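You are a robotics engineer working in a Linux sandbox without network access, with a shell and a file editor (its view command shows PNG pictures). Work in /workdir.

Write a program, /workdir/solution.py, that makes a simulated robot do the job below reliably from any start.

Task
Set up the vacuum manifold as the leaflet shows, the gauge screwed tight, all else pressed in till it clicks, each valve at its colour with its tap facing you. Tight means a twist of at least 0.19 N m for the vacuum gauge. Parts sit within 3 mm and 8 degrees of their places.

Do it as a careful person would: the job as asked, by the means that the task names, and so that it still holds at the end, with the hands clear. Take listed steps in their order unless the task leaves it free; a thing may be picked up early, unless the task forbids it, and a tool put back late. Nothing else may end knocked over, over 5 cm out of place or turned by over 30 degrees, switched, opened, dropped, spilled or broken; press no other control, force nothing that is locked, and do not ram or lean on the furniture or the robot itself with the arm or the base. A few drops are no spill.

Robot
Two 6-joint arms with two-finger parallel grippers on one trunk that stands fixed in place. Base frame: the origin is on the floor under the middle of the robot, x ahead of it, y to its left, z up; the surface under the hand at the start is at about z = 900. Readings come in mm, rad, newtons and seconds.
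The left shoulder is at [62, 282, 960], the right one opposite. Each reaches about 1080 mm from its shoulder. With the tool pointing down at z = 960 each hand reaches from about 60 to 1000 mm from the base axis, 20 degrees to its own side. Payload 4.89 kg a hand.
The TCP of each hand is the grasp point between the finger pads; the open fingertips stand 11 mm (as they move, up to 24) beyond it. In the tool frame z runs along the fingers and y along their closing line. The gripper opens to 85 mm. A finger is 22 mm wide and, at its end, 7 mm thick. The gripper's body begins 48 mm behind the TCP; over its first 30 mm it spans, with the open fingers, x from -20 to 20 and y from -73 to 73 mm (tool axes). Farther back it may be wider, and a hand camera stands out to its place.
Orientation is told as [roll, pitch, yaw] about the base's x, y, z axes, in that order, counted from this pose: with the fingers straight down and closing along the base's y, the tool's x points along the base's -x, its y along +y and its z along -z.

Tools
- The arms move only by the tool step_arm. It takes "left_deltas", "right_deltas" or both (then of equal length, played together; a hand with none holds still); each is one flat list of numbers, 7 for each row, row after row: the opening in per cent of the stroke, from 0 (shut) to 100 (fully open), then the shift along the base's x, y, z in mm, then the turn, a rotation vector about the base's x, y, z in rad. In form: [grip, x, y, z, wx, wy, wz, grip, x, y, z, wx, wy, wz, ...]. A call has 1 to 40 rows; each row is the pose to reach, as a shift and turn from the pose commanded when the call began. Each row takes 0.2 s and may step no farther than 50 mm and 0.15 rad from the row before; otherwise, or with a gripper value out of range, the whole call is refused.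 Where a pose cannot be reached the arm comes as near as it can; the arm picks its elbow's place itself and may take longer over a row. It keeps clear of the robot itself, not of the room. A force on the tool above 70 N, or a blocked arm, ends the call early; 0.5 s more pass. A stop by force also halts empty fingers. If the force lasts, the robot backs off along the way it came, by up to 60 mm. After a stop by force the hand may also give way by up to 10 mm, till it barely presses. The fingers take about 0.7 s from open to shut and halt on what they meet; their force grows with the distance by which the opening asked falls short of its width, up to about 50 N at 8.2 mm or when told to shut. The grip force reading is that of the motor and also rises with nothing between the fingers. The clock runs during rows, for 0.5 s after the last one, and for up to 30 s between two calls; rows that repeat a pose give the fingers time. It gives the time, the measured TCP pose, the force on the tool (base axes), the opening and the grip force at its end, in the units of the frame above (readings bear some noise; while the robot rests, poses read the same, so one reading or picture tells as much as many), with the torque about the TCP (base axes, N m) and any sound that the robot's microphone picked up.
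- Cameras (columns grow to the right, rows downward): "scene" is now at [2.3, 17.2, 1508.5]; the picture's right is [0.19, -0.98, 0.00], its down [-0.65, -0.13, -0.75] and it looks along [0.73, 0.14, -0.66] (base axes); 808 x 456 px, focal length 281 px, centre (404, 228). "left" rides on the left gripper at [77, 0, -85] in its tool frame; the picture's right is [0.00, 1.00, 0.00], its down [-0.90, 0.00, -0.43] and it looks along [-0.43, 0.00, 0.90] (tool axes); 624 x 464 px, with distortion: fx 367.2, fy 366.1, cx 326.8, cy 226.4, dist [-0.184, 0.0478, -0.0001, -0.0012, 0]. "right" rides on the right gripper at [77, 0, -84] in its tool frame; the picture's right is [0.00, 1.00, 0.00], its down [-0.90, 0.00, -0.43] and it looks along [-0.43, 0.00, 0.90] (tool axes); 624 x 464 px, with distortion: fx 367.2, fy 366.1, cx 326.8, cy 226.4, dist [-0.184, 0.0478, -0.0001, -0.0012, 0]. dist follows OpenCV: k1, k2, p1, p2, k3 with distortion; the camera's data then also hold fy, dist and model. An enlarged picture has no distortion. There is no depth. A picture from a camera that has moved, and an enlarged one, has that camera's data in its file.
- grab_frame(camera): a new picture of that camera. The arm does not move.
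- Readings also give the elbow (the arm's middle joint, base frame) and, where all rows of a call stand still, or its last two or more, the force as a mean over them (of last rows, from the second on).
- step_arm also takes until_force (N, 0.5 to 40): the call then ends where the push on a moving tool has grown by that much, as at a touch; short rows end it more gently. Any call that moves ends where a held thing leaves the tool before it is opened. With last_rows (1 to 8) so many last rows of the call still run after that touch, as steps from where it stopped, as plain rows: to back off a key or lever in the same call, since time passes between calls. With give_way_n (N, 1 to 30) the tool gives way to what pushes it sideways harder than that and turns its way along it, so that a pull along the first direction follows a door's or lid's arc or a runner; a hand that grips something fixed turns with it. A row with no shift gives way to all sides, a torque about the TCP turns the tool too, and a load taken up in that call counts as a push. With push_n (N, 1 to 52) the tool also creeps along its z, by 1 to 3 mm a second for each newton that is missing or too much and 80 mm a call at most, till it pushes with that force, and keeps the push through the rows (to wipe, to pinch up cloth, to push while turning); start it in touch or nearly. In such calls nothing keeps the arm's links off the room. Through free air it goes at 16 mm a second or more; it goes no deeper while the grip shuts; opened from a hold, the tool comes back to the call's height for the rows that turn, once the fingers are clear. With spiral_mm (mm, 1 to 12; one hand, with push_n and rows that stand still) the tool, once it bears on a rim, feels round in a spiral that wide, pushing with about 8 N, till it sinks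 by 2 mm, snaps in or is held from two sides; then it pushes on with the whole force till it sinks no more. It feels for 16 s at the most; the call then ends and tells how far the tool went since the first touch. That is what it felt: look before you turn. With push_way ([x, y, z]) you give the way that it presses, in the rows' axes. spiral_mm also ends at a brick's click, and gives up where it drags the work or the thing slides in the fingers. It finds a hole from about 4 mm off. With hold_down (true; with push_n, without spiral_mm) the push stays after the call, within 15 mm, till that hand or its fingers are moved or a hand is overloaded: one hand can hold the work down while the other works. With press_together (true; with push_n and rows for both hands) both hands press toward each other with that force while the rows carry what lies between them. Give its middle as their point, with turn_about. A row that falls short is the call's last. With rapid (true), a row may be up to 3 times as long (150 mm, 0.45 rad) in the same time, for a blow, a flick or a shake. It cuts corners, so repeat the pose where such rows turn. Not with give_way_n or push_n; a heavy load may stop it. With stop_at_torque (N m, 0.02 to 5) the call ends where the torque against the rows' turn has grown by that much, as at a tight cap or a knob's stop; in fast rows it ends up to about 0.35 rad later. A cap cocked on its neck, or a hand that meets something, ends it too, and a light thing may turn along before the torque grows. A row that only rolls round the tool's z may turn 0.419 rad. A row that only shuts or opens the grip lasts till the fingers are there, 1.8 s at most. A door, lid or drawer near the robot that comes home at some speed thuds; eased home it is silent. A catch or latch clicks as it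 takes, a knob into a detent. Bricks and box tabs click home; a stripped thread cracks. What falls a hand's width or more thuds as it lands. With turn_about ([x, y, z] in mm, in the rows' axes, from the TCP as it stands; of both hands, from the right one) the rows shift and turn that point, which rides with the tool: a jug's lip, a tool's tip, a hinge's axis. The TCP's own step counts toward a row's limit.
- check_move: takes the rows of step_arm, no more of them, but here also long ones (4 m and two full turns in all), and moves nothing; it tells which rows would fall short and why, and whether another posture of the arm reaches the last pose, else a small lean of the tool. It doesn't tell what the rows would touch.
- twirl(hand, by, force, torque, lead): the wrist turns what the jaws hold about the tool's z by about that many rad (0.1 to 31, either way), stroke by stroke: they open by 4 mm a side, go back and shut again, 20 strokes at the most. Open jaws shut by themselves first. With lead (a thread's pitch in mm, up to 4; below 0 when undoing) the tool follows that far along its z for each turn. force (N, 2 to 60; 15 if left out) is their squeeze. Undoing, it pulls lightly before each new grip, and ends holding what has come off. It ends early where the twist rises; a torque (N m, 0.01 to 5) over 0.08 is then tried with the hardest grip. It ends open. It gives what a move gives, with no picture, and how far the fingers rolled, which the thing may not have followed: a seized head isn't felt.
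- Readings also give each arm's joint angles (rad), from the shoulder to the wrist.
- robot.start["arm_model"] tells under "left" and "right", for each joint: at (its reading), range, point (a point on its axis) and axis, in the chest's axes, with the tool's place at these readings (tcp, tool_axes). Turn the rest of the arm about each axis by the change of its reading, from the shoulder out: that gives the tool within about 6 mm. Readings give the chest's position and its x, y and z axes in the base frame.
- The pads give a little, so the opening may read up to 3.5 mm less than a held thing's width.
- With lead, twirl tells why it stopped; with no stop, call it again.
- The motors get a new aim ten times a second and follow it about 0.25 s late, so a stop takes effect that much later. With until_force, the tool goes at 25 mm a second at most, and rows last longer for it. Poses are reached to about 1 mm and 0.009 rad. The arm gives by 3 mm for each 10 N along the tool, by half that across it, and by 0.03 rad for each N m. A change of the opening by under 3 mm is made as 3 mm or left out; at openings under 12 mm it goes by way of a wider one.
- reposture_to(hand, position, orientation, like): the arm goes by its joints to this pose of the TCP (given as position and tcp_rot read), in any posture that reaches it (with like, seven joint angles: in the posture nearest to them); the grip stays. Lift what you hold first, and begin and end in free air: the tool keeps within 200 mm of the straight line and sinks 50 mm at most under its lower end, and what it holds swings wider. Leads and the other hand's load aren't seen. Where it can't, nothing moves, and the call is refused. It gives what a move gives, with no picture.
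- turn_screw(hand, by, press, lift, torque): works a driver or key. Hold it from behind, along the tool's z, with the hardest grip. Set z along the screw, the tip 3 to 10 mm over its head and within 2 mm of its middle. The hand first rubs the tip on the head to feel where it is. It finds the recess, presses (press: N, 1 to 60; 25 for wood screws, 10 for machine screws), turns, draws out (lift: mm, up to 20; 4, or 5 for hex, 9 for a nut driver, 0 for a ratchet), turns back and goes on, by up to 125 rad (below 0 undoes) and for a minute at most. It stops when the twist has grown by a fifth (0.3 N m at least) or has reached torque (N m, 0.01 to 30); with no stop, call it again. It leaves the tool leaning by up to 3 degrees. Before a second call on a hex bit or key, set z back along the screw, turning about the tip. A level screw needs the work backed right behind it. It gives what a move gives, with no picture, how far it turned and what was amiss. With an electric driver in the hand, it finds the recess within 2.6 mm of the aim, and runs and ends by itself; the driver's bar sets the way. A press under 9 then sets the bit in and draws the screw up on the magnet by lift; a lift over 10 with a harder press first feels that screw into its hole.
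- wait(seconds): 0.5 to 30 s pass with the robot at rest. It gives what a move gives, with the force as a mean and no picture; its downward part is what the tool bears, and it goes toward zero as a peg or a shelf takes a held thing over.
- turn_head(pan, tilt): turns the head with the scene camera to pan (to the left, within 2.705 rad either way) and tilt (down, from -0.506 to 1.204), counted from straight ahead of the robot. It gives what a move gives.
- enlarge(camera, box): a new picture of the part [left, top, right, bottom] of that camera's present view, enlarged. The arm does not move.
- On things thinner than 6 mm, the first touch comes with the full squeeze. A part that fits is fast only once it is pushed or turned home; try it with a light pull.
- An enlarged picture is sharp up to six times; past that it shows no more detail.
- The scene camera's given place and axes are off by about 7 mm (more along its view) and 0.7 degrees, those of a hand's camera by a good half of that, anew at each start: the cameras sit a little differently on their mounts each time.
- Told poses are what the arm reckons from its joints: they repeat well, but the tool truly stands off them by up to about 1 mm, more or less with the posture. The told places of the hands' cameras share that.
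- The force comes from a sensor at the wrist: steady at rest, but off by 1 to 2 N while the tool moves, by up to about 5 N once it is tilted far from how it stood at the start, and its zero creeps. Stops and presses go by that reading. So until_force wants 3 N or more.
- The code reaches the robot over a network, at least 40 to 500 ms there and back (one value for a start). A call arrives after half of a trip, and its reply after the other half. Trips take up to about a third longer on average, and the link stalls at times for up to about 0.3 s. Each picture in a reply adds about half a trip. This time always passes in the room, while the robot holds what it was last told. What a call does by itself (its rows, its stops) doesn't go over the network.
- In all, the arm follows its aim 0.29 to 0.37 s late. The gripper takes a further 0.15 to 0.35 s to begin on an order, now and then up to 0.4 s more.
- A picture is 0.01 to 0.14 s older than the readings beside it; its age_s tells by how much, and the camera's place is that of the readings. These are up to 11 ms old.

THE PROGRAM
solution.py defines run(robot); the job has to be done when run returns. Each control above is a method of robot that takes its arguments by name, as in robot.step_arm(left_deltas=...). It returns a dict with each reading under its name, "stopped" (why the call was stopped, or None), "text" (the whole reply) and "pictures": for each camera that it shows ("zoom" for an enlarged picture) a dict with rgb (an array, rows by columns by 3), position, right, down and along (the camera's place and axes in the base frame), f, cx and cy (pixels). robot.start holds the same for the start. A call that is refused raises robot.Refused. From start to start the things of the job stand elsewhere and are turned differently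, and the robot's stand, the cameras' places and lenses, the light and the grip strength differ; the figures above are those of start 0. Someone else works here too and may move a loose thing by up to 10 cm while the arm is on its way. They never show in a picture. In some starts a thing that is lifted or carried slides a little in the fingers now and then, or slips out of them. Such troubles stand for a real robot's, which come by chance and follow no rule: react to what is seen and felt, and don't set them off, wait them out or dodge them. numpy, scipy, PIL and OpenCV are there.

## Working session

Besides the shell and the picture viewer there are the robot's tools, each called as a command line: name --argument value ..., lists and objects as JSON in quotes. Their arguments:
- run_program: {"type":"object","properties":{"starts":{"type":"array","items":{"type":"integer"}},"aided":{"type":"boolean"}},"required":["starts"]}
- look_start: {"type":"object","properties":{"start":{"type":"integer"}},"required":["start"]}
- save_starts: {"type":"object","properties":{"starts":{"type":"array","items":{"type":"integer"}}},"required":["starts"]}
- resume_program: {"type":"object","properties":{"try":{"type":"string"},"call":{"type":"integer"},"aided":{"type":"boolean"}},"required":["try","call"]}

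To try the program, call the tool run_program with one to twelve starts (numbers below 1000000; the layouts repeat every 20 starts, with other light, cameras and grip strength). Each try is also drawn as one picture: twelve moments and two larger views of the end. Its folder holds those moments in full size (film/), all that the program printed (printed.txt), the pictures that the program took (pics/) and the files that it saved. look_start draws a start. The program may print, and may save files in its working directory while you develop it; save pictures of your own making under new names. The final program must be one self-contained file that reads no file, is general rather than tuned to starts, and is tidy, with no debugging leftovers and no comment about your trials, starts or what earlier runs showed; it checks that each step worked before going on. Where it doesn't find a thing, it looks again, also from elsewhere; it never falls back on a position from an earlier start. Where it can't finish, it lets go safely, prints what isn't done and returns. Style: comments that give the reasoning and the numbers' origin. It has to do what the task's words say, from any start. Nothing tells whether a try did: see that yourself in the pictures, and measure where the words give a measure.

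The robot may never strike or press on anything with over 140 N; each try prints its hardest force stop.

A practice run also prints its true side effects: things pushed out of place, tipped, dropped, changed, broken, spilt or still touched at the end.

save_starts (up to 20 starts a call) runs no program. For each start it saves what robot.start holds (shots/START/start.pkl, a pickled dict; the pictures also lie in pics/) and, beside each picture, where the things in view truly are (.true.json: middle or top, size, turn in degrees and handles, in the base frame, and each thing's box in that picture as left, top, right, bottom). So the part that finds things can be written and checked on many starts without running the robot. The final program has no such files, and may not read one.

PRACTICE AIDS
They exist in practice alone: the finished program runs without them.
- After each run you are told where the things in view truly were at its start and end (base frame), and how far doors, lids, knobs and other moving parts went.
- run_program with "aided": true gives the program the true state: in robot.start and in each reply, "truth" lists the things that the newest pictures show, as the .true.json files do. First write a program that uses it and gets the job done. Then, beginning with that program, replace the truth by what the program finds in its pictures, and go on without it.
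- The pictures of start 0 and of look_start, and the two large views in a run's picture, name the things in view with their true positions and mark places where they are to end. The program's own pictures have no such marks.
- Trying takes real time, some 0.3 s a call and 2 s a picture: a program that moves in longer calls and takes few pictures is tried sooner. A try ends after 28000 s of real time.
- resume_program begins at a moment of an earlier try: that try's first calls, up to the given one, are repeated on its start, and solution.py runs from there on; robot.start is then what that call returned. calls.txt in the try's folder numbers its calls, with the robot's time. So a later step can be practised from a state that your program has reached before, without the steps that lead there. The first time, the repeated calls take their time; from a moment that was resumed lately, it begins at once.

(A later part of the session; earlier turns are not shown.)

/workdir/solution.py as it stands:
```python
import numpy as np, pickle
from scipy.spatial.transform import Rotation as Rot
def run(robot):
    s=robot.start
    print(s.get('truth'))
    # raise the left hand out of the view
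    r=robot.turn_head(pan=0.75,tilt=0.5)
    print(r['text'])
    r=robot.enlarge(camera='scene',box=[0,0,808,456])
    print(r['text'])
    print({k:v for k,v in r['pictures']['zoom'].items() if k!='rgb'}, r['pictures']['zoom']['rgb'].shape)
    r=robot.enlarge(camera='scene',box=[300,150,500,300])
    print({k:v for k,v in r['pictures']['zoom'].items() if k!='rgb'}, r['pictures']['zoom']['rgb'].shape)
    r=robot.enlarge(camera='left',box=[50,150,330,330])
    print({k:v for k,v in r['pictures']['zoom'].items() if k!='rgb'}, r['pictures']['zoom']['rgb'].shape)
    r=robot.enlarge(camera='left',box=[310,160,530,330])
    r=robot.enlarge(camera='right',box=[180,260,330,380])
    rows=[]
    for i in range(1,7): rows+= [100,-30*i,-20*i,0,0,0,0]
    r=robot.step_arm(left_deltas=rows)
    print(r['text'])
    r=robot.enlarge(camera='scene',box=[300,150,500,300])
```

View /workdir/runs/002_start0/film.png

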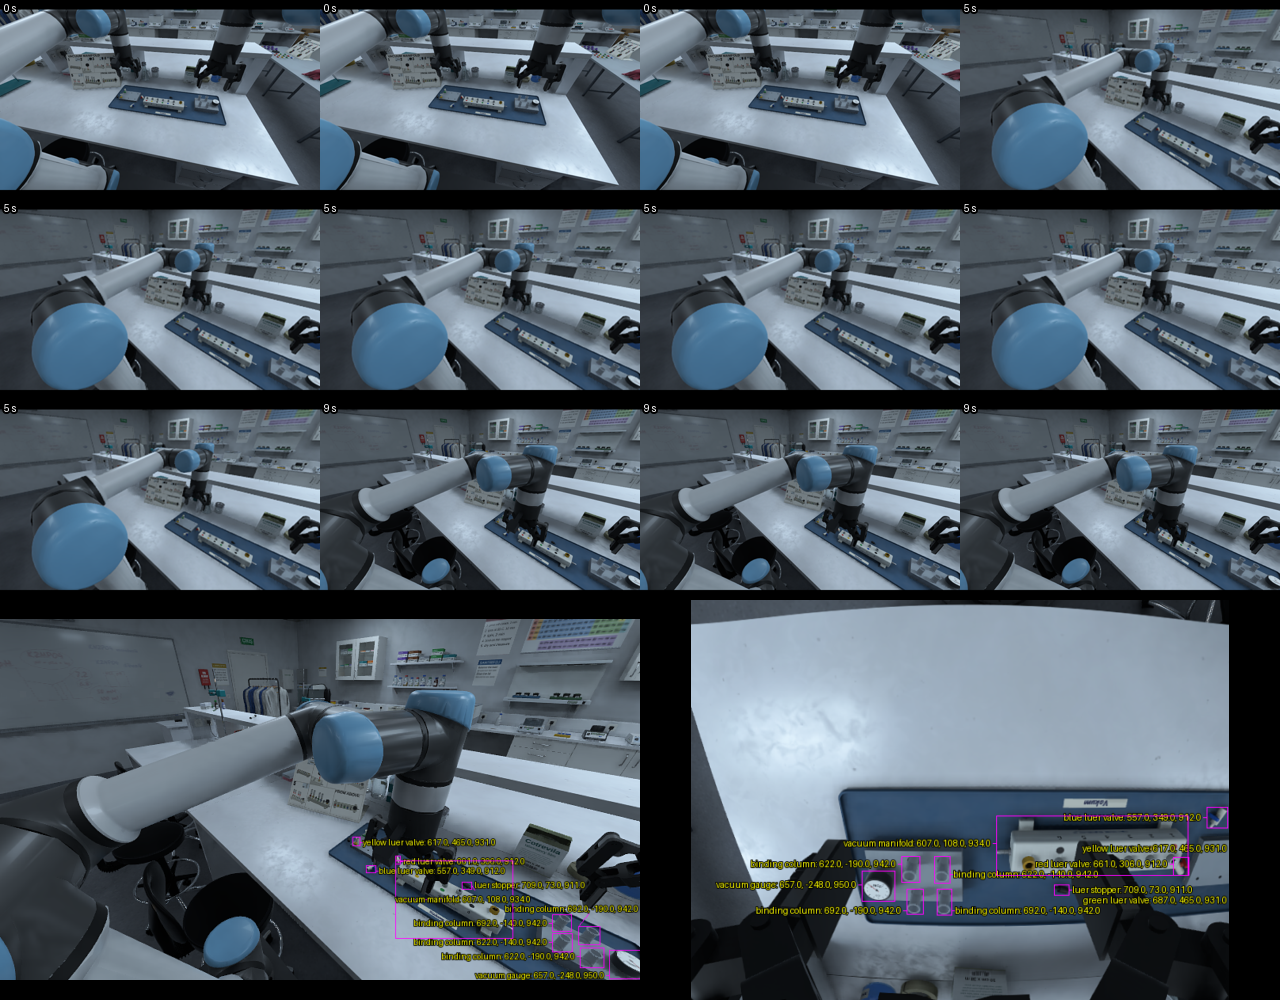

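View /workdir/runs/002_start0/pics/003_zoom.png

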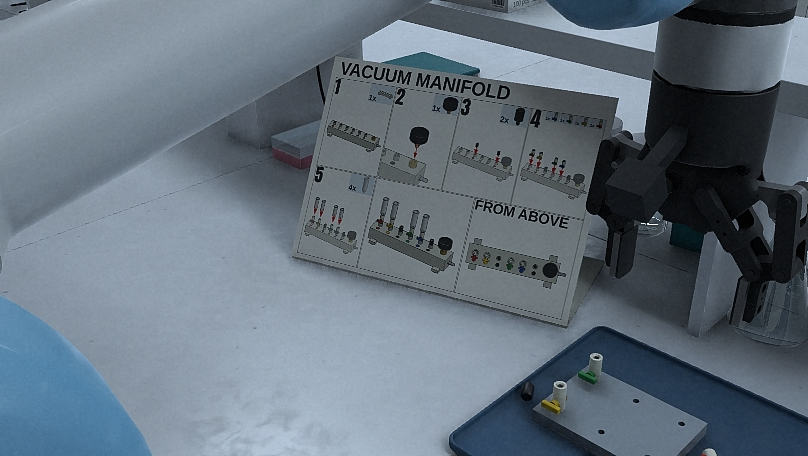

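View /workdir/runs/002_start0/pics/004_zoom.png

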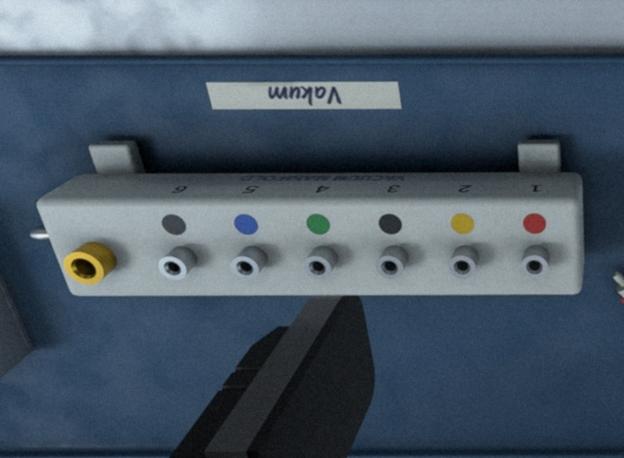

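View /workdir/runs/002_start0/pics/005_zoom.png

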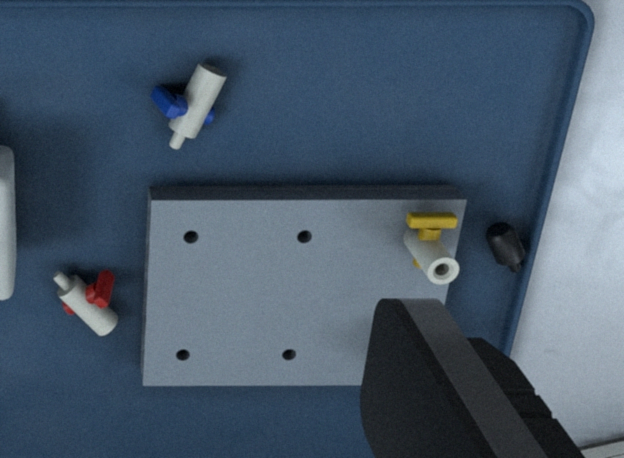

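View /workdir/runs/002_start0/pics/006_zoom.png

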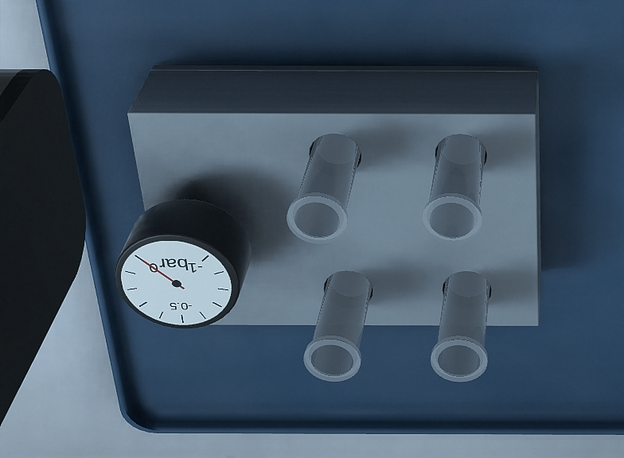

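```bash
cd /workdir; mkdir -p v; python3 -c "
import cv2,numpy as np
for k in range(2):
    ims=[]
    for i in range(10*k,10*k+10):
        im=cv2.imread(f'shots/{i}/pics/000_scene.png')[60:330,60:700].copy()
        cv2.putText(im,str(i),(5,20),0,0.7,(0,255,255),2)
        ims.append(im)
    cv2.imwrite(f'v/scenes{k}.png',np.vstack([np.hstack(ims[2*j:2*j+2]) for j in range(5)]))
"
```

```text
(no output)
```

View /workdir/v/scenes0.png

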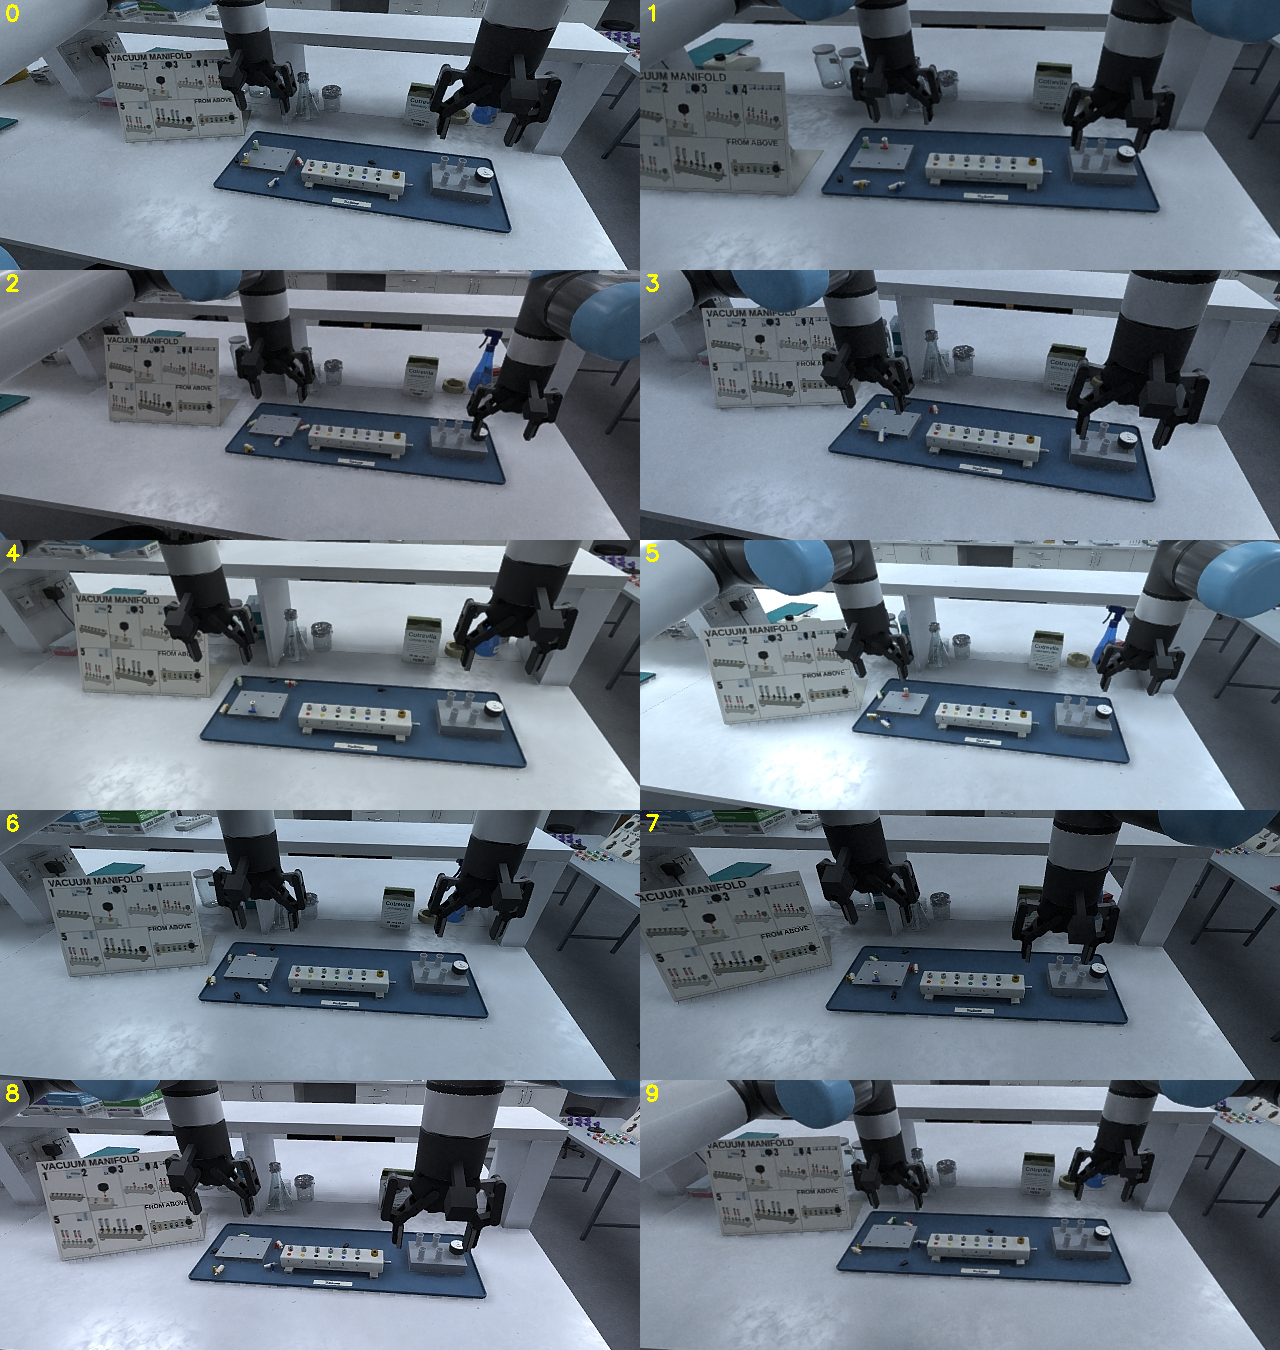

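View /workdir/v/scenes1.png

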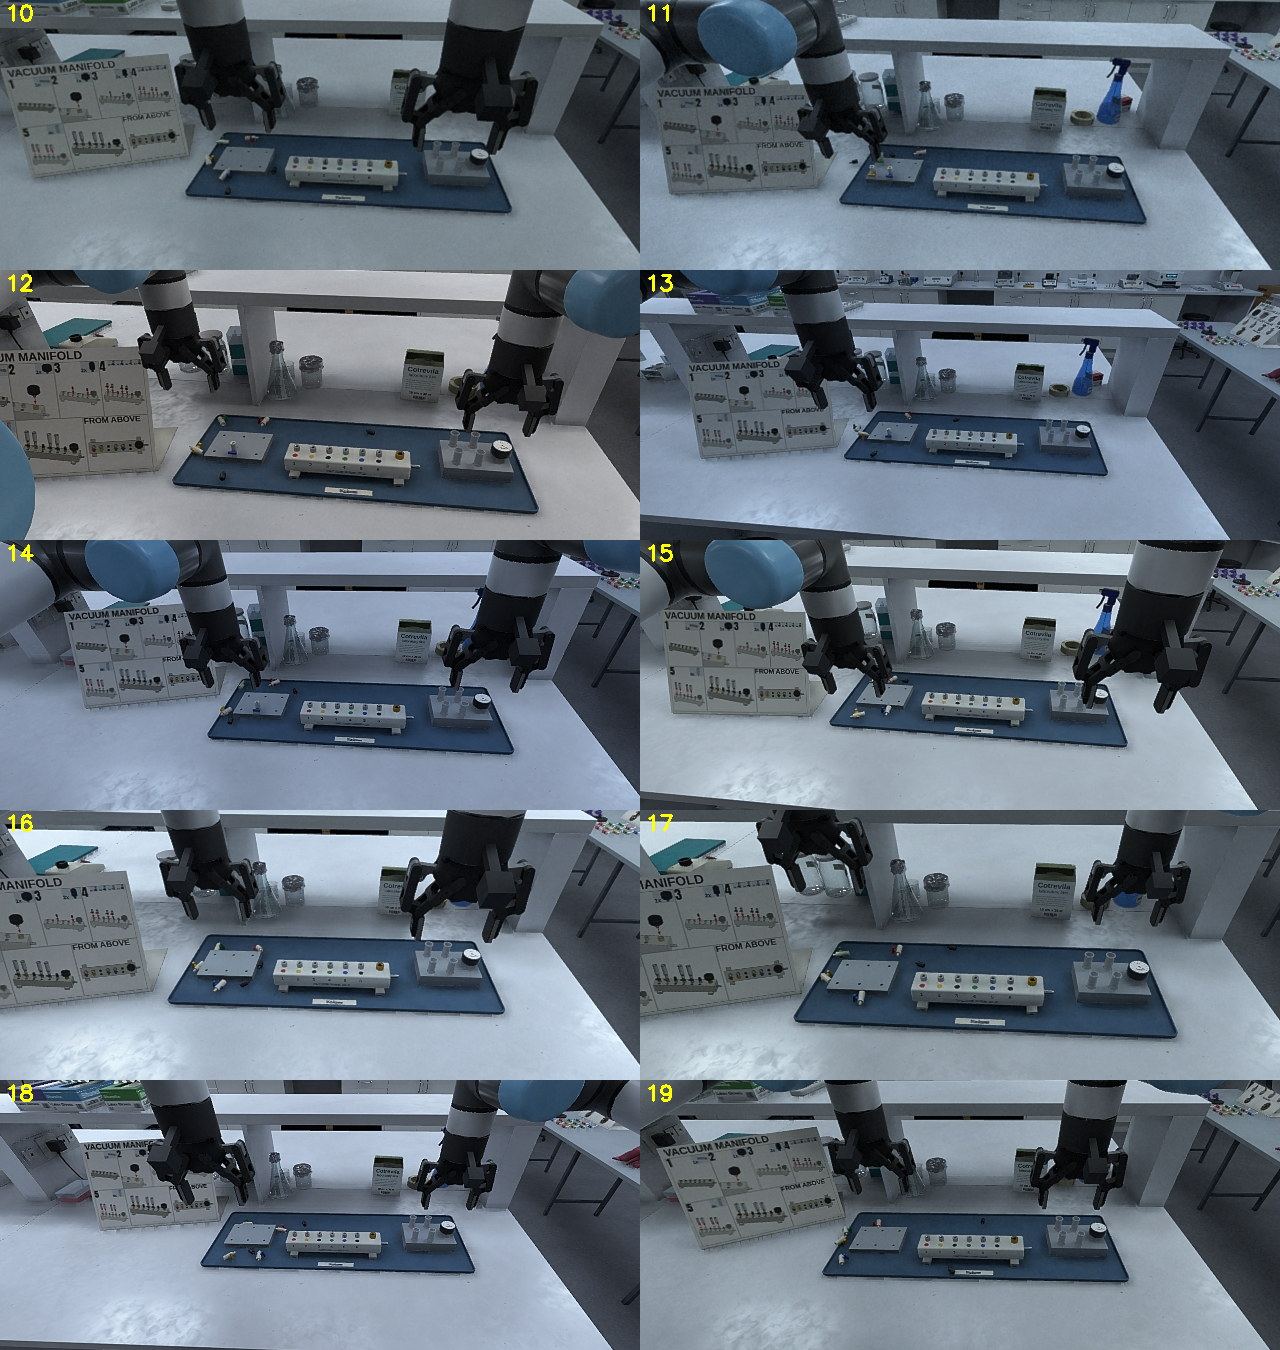

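```bash
cd /workdir; mkdir -p dev; cat > dev/base0.py <<'EOF'
import numpy as np, pickle, math, cv2
from scipy.spatial.transform import Rotation as Rot
R0=np.diag([-1.,1,-1])
def rot(v): return Rot.from_rotvec(v).as_matrix()
def rvec(R): return Rot.from_matrix(R).as_rotvec()
def rpy(r,p,y): return Rot.from_euler('xyz',[r,p,y]).as_matrix()@R0
def unit(v): v=np.asarray(v,float); return v/np.linalg.norm(v)
class B:
    def __init__(s,robot):
        s.r=robot; s.last=robot.start; s.grip={h:min(100,s.last[h+'_gripper_width']/0.853) for h in('left','right')}; s.log=[]
    def pose(s,h):
        return np.array(s.last[h+'_position'],float), rpy(*s.last[h+'_tcp_rot'])
    def call(s,name,**k):
        r=getattr(s.r,name)(**k)
        if 'left_position' in r: s.last=r
        if r.get('stopped'): print(name,'STOPPED',r['stopped'])
        return r
    def note(s,r,h):
        extra=[l for l in r['text'].split('\n') if not l.startswith(('left','right','chest','head','time_s'))]
        print(f"t={r['time_s']} {h} p={r[h+'_position']} rot={r[h+'_tcp_rot']} F={r[h+'_wrist_force']} T={r[h+'_torque']} w={r[h+'_gripper_width']} gf={r[h+'_gripper_force']}",*extra)
    def move(s,h,p=None,R=None,grip=None,step=40,astep=0.14,hold=0,**k):
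        p0,Ra=s.pose(h)
        d=np.zeros(3) if p is None else np.asarray(p,float)-p0
        w=np.zeros(3) if R is None else rvec(R@Ra.T)
        if grip is not None: s.grip[h]=grip
        n=int(max(1,math.ceil(np.linalg.norm(d)/step),math.ceil(np.linalg.norm(w)/astep)))
        rows=[]
        for i in list(range(1,n+1))+[n]*hold: rows+=[float(s.grip[h])]+[float(x) for x in d*i/n]+[float(x) for x in w*i/n]
        return s.call('step_arm',**{h+'_deltas':rows},**k)
    def pic(s,cam,box=None,tag=''):
        r=s.call('grab_frame',camera=cam) if box is None else s.call('enlarge',camera=cam,box=[float(x) for x in box])
        p=r['pictures'][cam if box is None else 'zoom']
        return p
def project(c,P):
    P=np.atleast_2d(P)-c['position']
    z=P@c['along']; x=P@c['right']/z; y=P@c['down']/z
    if 'dist' in c:
        k1,k2,p1,p2,k3=c['dist']; r2=x*x+y*y; g=1+k1*r2+k2*r2*r2+k3*r2**3
        x,y=x*g+2*p1*x*y+p2*(r2+2*x*x), y*g+p1*(r2+2*y*y)+2*p2*x*y
    return np.stack([c['f']*x+c['cx'],c.get('fy',c['f'])*y+c['cy']],1)
CAMR=np.array([[0,1,0],[-.9033,0,-.4291],[-.4291,0,.9033]]).T
def look_pose(target,dist,az,el):
    """tool pose so that camera looks at target from dist; az: direction of view in xy; el: down angle"""
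    a=np.array([math.cos(az)*math.cos(el),math.sin(az)*math.cos(el),-math.sin(el)])
    right=np.array([-math.sin(az),math.cos(az),0]); down=np.cross(a,right)
    R=np.stack([right,down,a],1)@CAMR.T
    return np.asarray(target)-a*dist-R@np.array([77,0,-85.]),R
EOF
cat > dev/e1.py <<'EOF'
def run(robot):
    b=B(robot)
    r=b.move('left',[479,400,1330]); print(list(r.keys()), r['pictures'].keys())
    b.call('turn_head',pan=0.75,tilt=0.5)
    r=b.move('left',[479,100,1330])
    for box in ([370,160,440,200],[400,165,470,205],[368,195,438,235],[400,200,470,240]):
        b.pic('scene',box)
    for tgt in ([557,349,912],[661,306,912],[617,465,935],[635,515,911]):
        for az,el in ((0,1.5),(0,0.9)):
            p,R=look_pose(tgt,210,az,el)
            r=b.move('left',p,R); b.note(r,'left')
            p=b.pic('left',[327-52,226-39,327+52,226+39])
            print({k:v for k,v in p.items() if k!='rgb'})
    b.move('left',[479,300,1200],R0)
    for tgt in ([607,-10,960],[657,-248,950],[622,-140,950]):
        for az,el in ((0,1.5),(0,0.7)):
            p,R=look_pose(tgt,230,az,el)
            r=b.move('right',p,R); b.note(r,'right')
            b.pic('right',[327-80,226-60,327+80,226+60])
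EOF
cat dev/base0.py dev/e1.py > solution.py
```

```text
(no output)
```

run_program --starts '[0]'

```text
start 0: the program ran to its end; ended at 56 s after 36 calls; force stops 0; side effects: none; picture: runs/003_start0/film.png
truly, at the start (base frame, mm): vacuum gauge middle [657.0, -248.0, 950.0], turned -90.0 degrees; luer stopper middle [635.0, 515.0, 911.0], turned 25.0 degrees; luer stopper middle [709.0, 73.0, 911.0], turned -106.0 degrees; red luer valve middle [661.0, 306.0, 912.0], turned -45.0 degrees; yellow luer valve middle [617.0, 465.0, 931.0], turned -90.0 degrees; green luer valve middle [687.0, 465.0, 931.0], turned -90.0 degrees; blue luer valve middle [557.0, 349.0, 912.0], turned 72.0 degrees; binding column middle [622.0, -140.0, 942.0], turned -90.0 degrees; binding column middle [622.0, -190.0, 942.0], turned -90.0 degrees; binding column middle [692.0, -140.0, 942.0], turned -90.0 degrees; binding column middle [692.0, -190.0, 942.0], turned -90.0 degrees; vacuum manifold middle [607.0, 108.0, 934.0], turned -90.0 degrees; valve holder middle [657.0, 410.0, 912.0], turned -90.0 degrees; manifold tray middle [657.0, 110.0, 906.0], turned -90.0 degrees
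truly, at the end (base frame, mm): vacuum gauge middle [657.0, -248.0, 950.0], turned -90.0 degrees; luer stopper middle [635.0, 515.0, 911.0], turned 25.0 degrees; luer stopper middle [709.0, 73.0, 911.0], turned -106.0 degrees; red luer valve middle [661.0, 306.0, 912.0], turned -45.0 degrees; yellow luer valve middle [617.0, 465.0, 931.0], turned -90.0 degrees; green luer valve middle [687.0, 465.0, 931.0], turned -90.0 degrees; blue luer valve middle [557.0, 349.0, 912.0], turned 72.0 degrees; binding column middle [622.0, -140.0, 942.0], turned -90.0 degrees; binding column middle [622.0, -190.0, 942.0], turned -90.0 degrees; binding column middle [692.0, -140.0, 942.0], turned -90.0 degrees; binding column middle [692.0, -190.0, 942.0], turned -90.0 degrees; column holder middle [657.0, -190.0, 921.0], turned -90.0 degrees; vacuum manifold middle [607.0, 108.0, 934.0], turned -90.0 degrees; manifold tray middle [657.0, 110.0, 906.0], turned -90.0 degrees; valve holder middle [657.0, 410.0, 912.0], turned -90.0 degrees
truly, parts that move: rear unit fourth drawer slides from 0 (shut) to 300 (open) mm: 0 at the start, 0 to 0 on the way, 0 at the end
3.7, 306.7, 1011.5] rot=[-0.002, -0.229, 0.0] F=[0.2, -0.2, 1.4] T=[0.09, 0.09, -0.01] w=85.3 gf=0.0
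{'position': array([ 529.9,  306.7, 1076.5]), 'right': array([-0.0014,  1.    , -0.0023]), 'down': array([0.7831, 0.0025, 0.6219]), 'along': array([ 0.6219, -0.0009, -0.7831]), 'f': 2137.8, 'cx': 310.4, 'cy': 231.5, 'age_s': 0.043}
t=24.7 left p=[642.8, 464.4, 1036.9] rot=[-0.005, 0.367, 0.002] F=[-0.1, -1.1, 0.2] T=[0.11, -0.04, -0.04] w=85.3 gf=0.1
{'position': array([ 601.2,  464.6, 1143.4]), 'right': array([-0.0046,  1.    , -0.0051]), 'down': array([0.9971, 0.0049, 0.0755]), 'along': array([ 0.0756, -0.0047, -0.9971]), 'f': 2137.8, 'cx': 310.4, 'cy': 231.5, 'age_s': 0.037}
t=27.4 left p=[581.3, 464.7, 1035.0] rot=[0.004, -0.223, -0.002] F=[0.6, 0.1, 0.4] T=[0.04, 0.1, -0.03] w=85.3 gf=0.1
{'position': array([ 487.8,  464.8, 1099.5]), 'right': array([-0.001 ,  1.    ,  0.0017]), 'down': array([ 7.878e-01, -2.000e-04,  6.159e-01]), 'along': array([ 0.6159,  0.0019, -0.7878]), 'f': 2137.8, 'cx': 310.4, 'cy': 231.5, 'age_s': 0.031}
t=30.2 left p=[660.5, 515.2, 1013.2] rot=[-0.002, 0.37, -0.001] F=[-0.2, -1.0, 0.5] T=[0.08, -0.06, -0.04] w=85.3 gf=0.1
{'position': array([ 619.7,  515.5, 1119. ]), 'right': array([-2.0e-04,  1.0e+00, -3.3e-03]), 'down': array([9.973e-01, 5.000e-04, 7.310e-02]), 'along': array([ 0.0731, -0.0032, -0.9973]), 'f': 2137.8, 'cx': 310.4, 'cy': 231.5, 'age_s': 0.032}
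t=33.0 left p=[598.1, 515.0, 1009.2] rot=[0.003, -0.227, -0.002] F=[-0.2, -0.4, 0.6] T=[0.09, 0.0, -0.02] w=85.3 gf=0.1
{'position': array([ 504.6,  514.9, 1074.4]), 'right': array([-4.0e-04,  1.0e+00,  4.2e-03]), 'down': array([ 0.7845, -0.0023,  0.6201]), 'along': array([ 0.6201,  0.0035, -0.7845]), 'f': 2137.8, 'cx': 310.4, 'cy': 231.5, 'age_s': 0.013}
t=39.5 right p=[631.3, -10.1, 1082.3] rot=[0.002, 0.374, 0.005] F=[-1.5, 0.2, -1.3] T=[-0.04, -0.11, 0.01] w=85.3 gf=0.1
t=42.7 right p=[537.0, -9.9, 1062.7] rot=[0.002, -0.431, -0.003] F=[1.2, -0.3, 0.9] T=[0.06, 0.21, 0.03] w=85.3 gf=0.2
t=45.8 right p=[681.3, -248.4, 1073.1] rot=[0.007, 0.374, 0.001] F=[-1.4, 0.4, -0.9] T=[-0.05, -0.1, 0.01] w=85.3 gf=0.0
t=48.8 right p=[586.3, -247.0, 1051.8] rot=[-0.003, -0.427, -0.002] F=[2.2, -0.8, 1.0] T=[0.12, 0.32, 0.06] w=85.3 gf=0.1
t=51.8 right p=[646.5, -139.9, 1073.0] rot=[-0.007, 0.373, -0.002] F=[-1.5, -0.8, -1.3] T=[0.09, -0.12, -0.04] w=85.3 gf=0.1
t=54.8 right p=[551.8, -140.8, 1052.6] rot=[0.005, -0.428, -0.001] F=[1.9, -1.1, 0.4] T=[0.16, 0.26, 0.07] w=85.3 gf=0.0
```

```bash
cd /workdir; cat > dev/mont.py <<'EOF'
import sys,cv2,numpy as np
def mont(out,files,cols=2,scale=1.0,gamma=1.0):
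    ims=[]
    for f in files:
        im=cv2.imread(f) if isinstance(f,str) else f
        if gamma!=1: im=(255*(im/255.)**gamma).astype(np.uint8)
        if scale!=1: im=cv2.resize(im,None,fx=scale,fy=scale,interpolation=cv2.INTER_AREA if scale<1 else cv2.INTER_CUBIC)
        im=im.copy()
        if isinstance(f,str): cv2.putText(im,f.split('/')[-1][:-4],(4,14),0,0.45,(0,255,255),1)
        ims.append(im)
    h=max(i.shape[0] for i in ims); w=max(i.shape[1] for i in ims)
    rows=(len(ims)+cols-1)//cols
    M=np.zeros((rows*h,cols*w,3),np.uint8)
    for k,i in enumerate(ims): M[k//cols*h:k//cols*h+i.shape[0],k%cols*w:k%cols*w+i.shape[1]]=i
    cv2.imwrite(out,M)
if __name__=='__main__':
    mont(sys.argv[1],sys.argv[5:],int(sys.argv[2]),float(sys.argv[3]),float(sys.argv[4]))
EOF
ls runs/003_start0/pics | grep png | tr '\n' ' '; head -5 runs/003_start0/printed.txt | cut -c1-900; cd runs/003_start0/pics; Z=($(ls *zoom.png)); python3 /workdir/dev/mont.py /workdir/v/a.png 2 1 0.8 ${Z[@]:0:4}; python3 /workdir/dev/mont.py /workdir/v/b.png 2 0.8 0.8 ${Z[@]:4:8};python3 /workdir/dev/mont.py /workdir/v/c.png 2 0.9 0.8 ${Z[@]:12:6}
```

```text
000_left.png 000_right.png 000_scene.png 005_zoom.png 006_zoom.png 007_zoom.png 008_zoom.png 011_zoom.png 013_zoom.png 016_zoom.png 018_zoom.png 021_zoom.png 023_zoom.png 026_zoom.png 028_zoom.png 032_zoom.png 035_zoom.png 037_zoom.png 040_zoom.png 042_zoom.png 045_zoom.png ['stopped', 'text', 'time_s', 'left_position', 'left_tcp_rot', 'left_wrist_force', 'left_torque', 'left_gripper_width', 'left_gripper_force', 'left_joint angles', 'left_elbow', 'right_position', 'right_tcp_rot', 'right_wrist_force', 'right_torque', 'right_gripper_width', 'right_gripper_force', 'right_joint angles', 'right_elbow', "left joints allow a turn about the tool's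 z of", 'chest position', 'chest axes', 'head pan, tilt', 'pictures'] dict_keys([])
t=12.5 left p=[583.6, 349.6, 1014.2] rot=[-0.005, 0.374, 0.0] F=[0.2, -1.1, 0.3] T=[0.11, 0.0, -0.05] w=85.3 gf=0.1
{'position': array([ 542.7,  349.7, 1121.1]), 'right': array([-0.0034,  1.    , -0.0039]), 'down': array([0.9974, 0.0036, 0.0719]), 'along': array([ 0.0719, -0.0037, -0.9974]), 'f': 2137.8, 'cx': 310.4, 'cy': 231.5, 'age_s': 0.025}
t=15.4 left p=[520.7, 348.3, 1012.0] rot=[0.0, -0.227, 0.002] F=[0.0, -0.1, 0.6] T=[0.05, 0.03, -0.01] w=85.3 gf=0.1
{'position': array([ 426.7,  348.4, 1076.2]), 'right': array([-0.0032,  1.    , -0.001 ]), 'down': array([0.7849, 0.0031, 0.6195]), 'along': array([ 0.6195,  0.0011, -0.7849]), 'f': 2137.8, 'cx': 310.4, 'cy': 231.5, 'age_s': 0.039}
```

View /workdir/v/a.png

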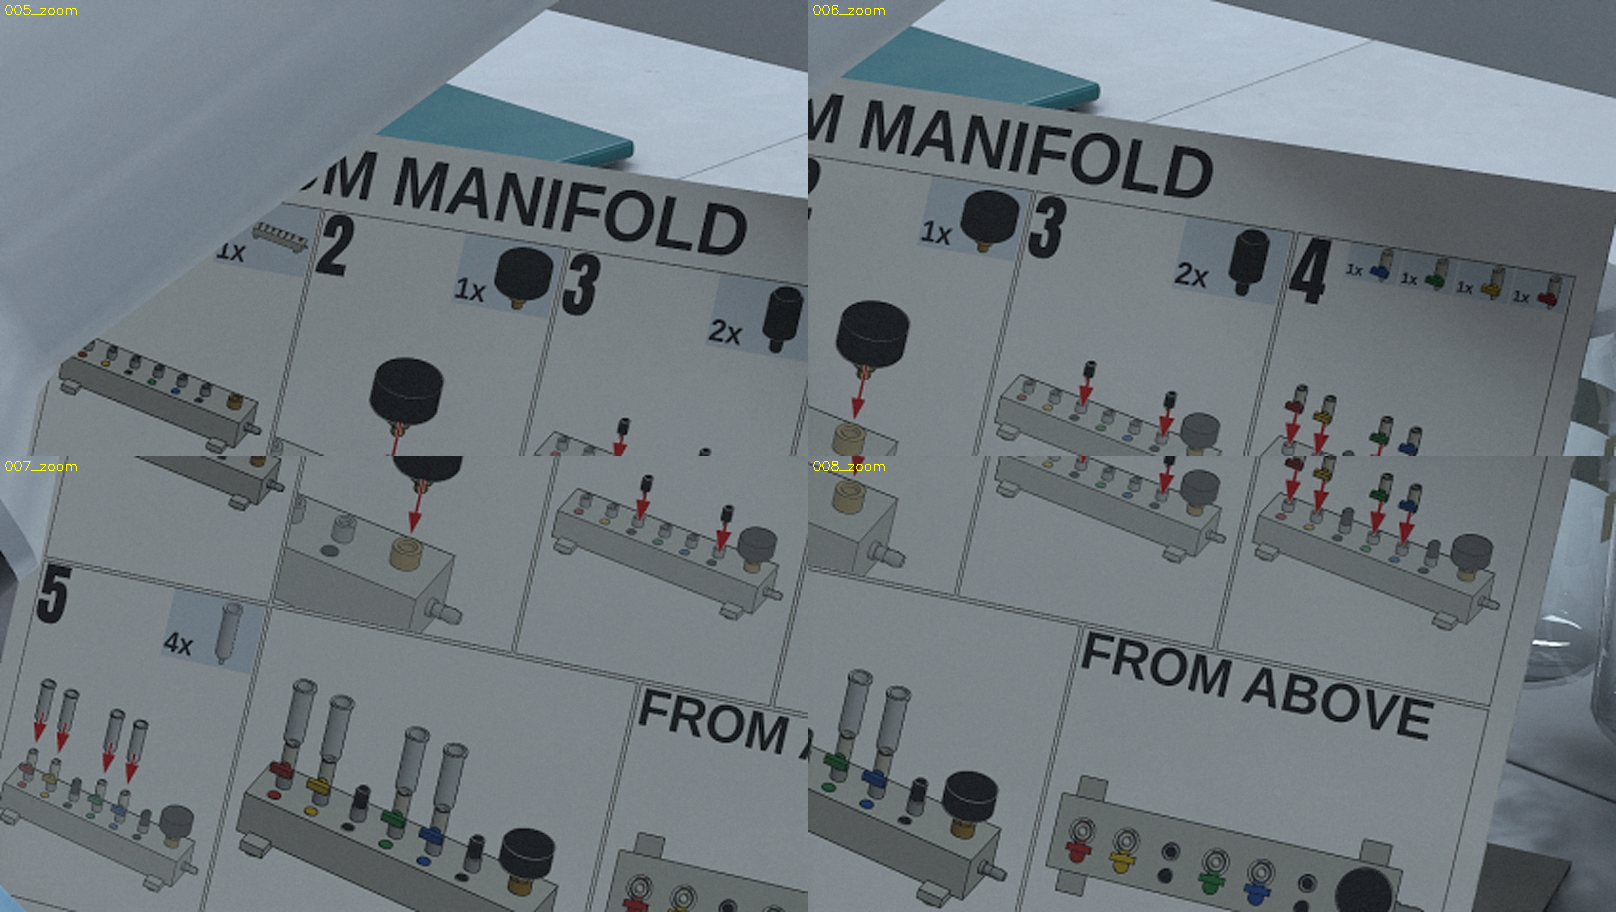

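View /workdir/v/b.png

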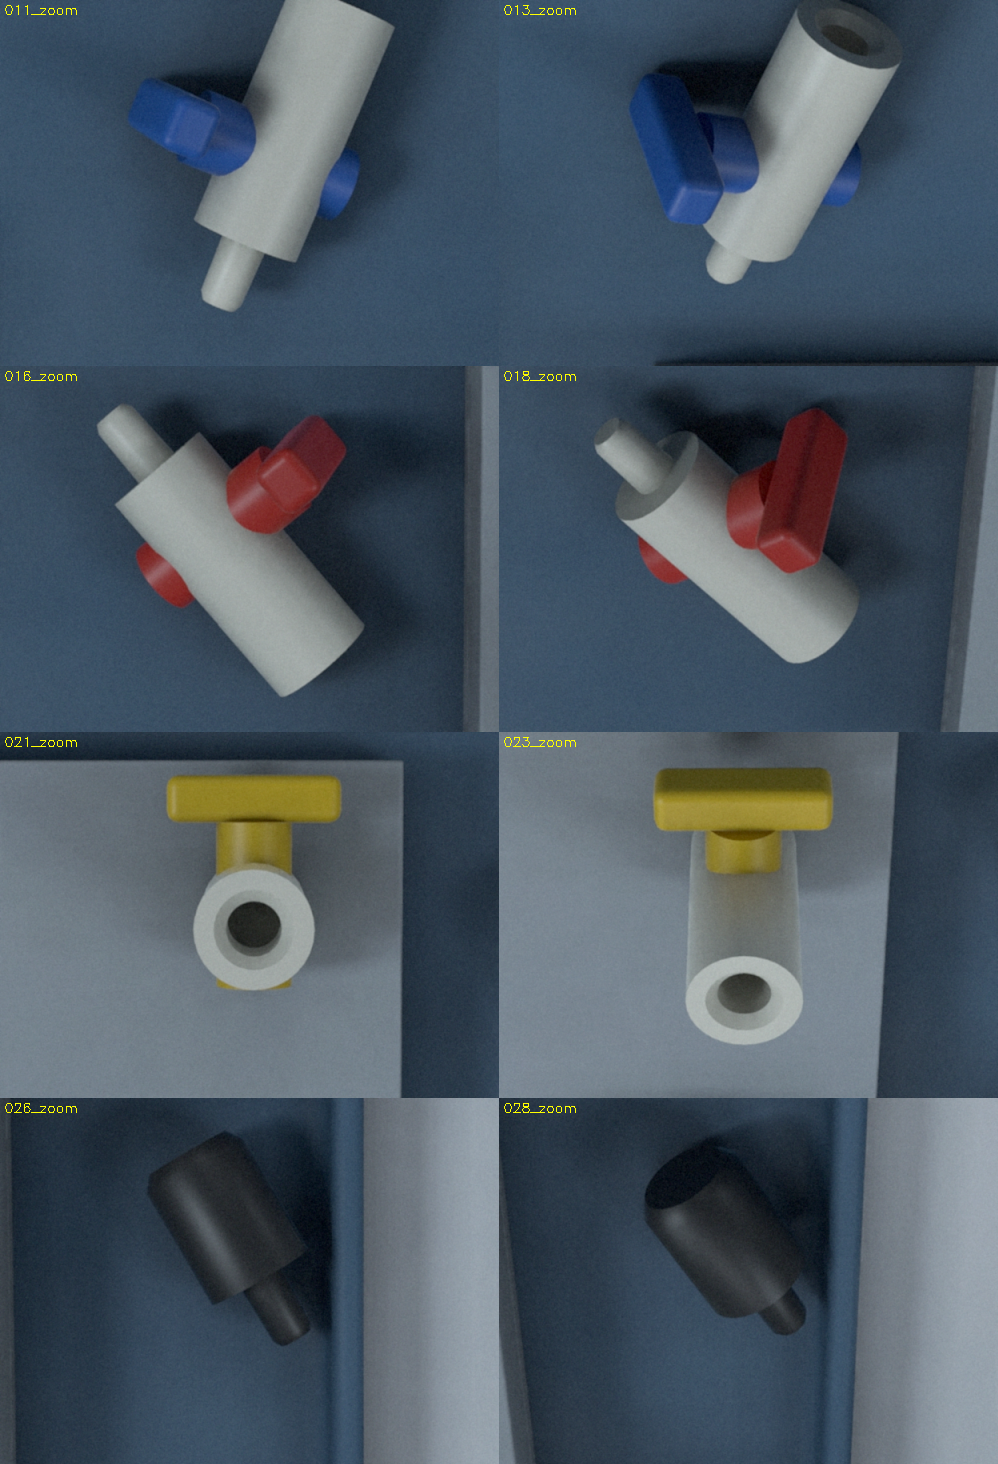

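View /workdir/v/c.png

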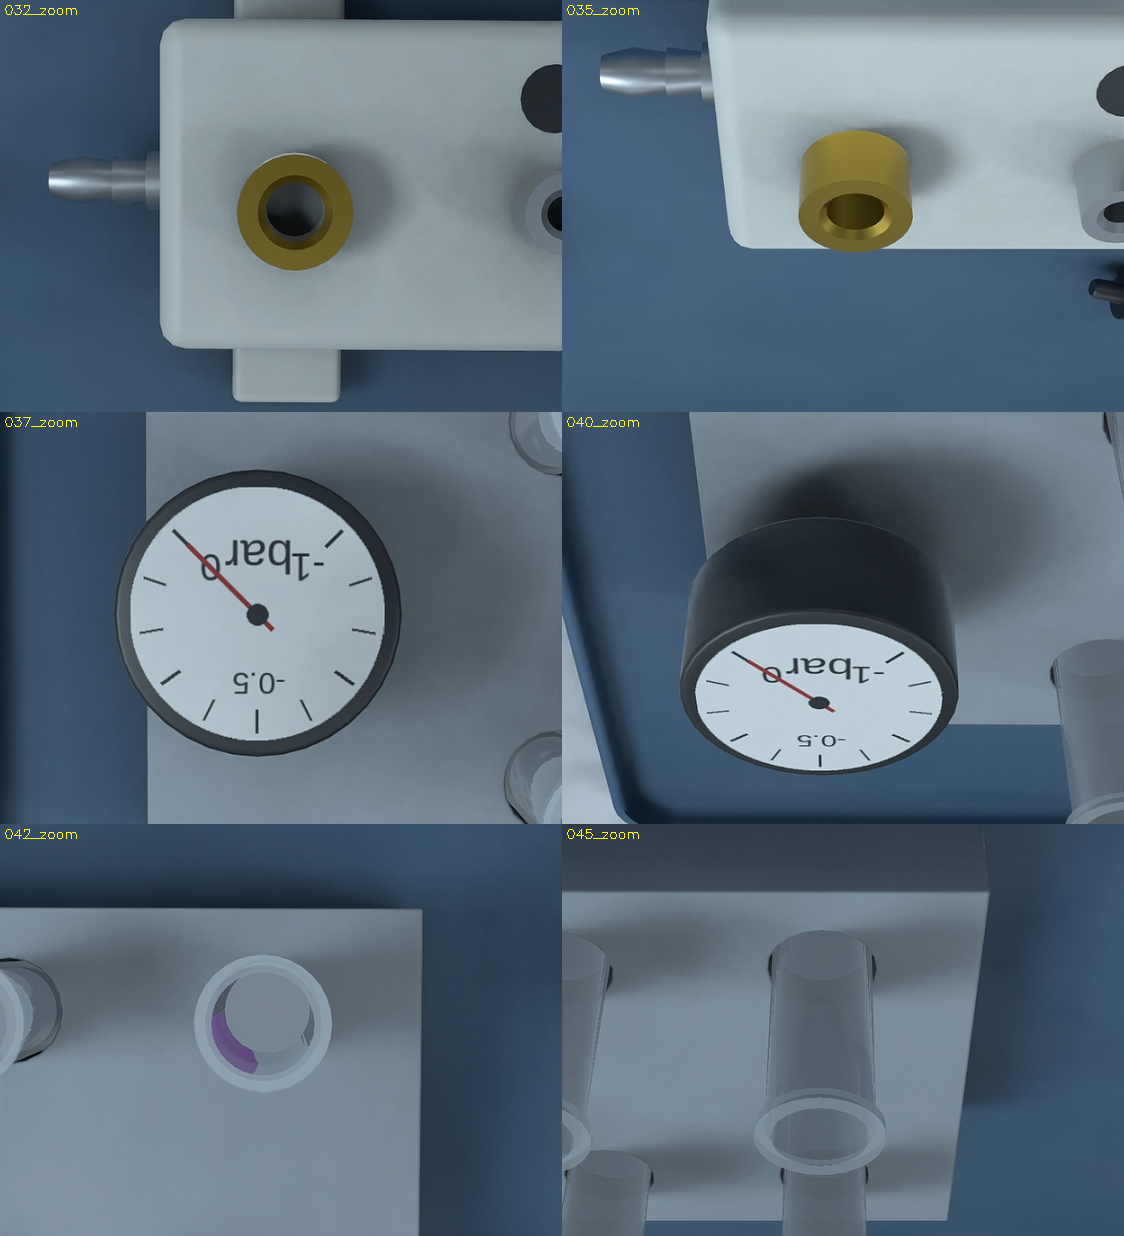

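```bash
cd /workdir
cat > /tmp/m.py <<'EOF'
import json,numpy as np
def bp(c,u,v,z):
    d=np.array(c['along'])+np.array(c['right'])*(u-c['cx'])/c['f']+np.array(c['down'])*(v-c['cy'])/c['f']
    p=np.array(c['position']); return (p+d*(z-p[2])/d[2]).round(1)
c=json.load(open('runs/002_start0/pics/004_zoom.json'))
for n,u,v,z in [('p1',535,265,964),('p2',462,266,964),('p3',390,266,964),('p4',317,267,964),('p5',245,267,964),('p6',173,267,964),('g',84,268,964),('d1',535,223,954),('d6',173,224,954),('bodyR',582,292,954),('bodyL',72,295,954),('bodyFL',40,203,954),('bodyFR',582,200,954)]:
    print(n,bp(c,u,v,z))
EOF
python3 /tmp/m.py
cat > dev/e2.py <<'EOF'
def run(robot):
    b=B(robot)
    # the right gripper seen from the side by the left camera, and by its own
    b.move('left',[479,400,1200])
    b.move('right',[560,0,1100],R0)
    for g in (100,50,17,0):
        r=b.move('right',grip=g,hold=6); b.note(r,'right')
        b.pic('right')
    b.move('right',grip=17,hold=6)
    p,R=look_pose([560,0,1130],330,-math.pi/2,0.15)
    print(robot.check_move(left_deltas=[100,*(p-b.pose('left')[0]),*rvec(R@b.pose('left')[1].T)])['text'])
    r=b.move('left',p,R); b.note(r,'left'); print(r['text'])
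    b.pic('left',[127,20,527,330]); b.pic('left',[327-60,150,327+60,240])
    b.pic('scene')
    b.move('right',None,rpy(0,0,math.pi/2))
    for g in (17,40,100):
        r=b.move('right',grip=g,hold=6)
        b.pic('left',[127,20,527,330]); b.pic('left',[327-60,150,327+60,240])
EOF
cat dev/base0.py dev/e2.py > solution.py
```

```text
p1 [602.5 246.4 964. ]
p2 [603.2 207.  964. ]
p3 [603.3 168.1 964. ]
p4 [604.1 128.6 964. ]
p5 [604.2  89.7 964. ]
p6 [604.3  50.8 964. ]
g [605.1   2.5 964. ]
d1 [582.2 246.3 954. ]
d6 [583.3  50.7 954. ]
bodyR [626.  270.8 954. ]
bodyL [628.9 -18.5 954. ]
bodyFL [570.9 -16.9 954. ]
bodyFR [568.4 271.9 954. ]
```

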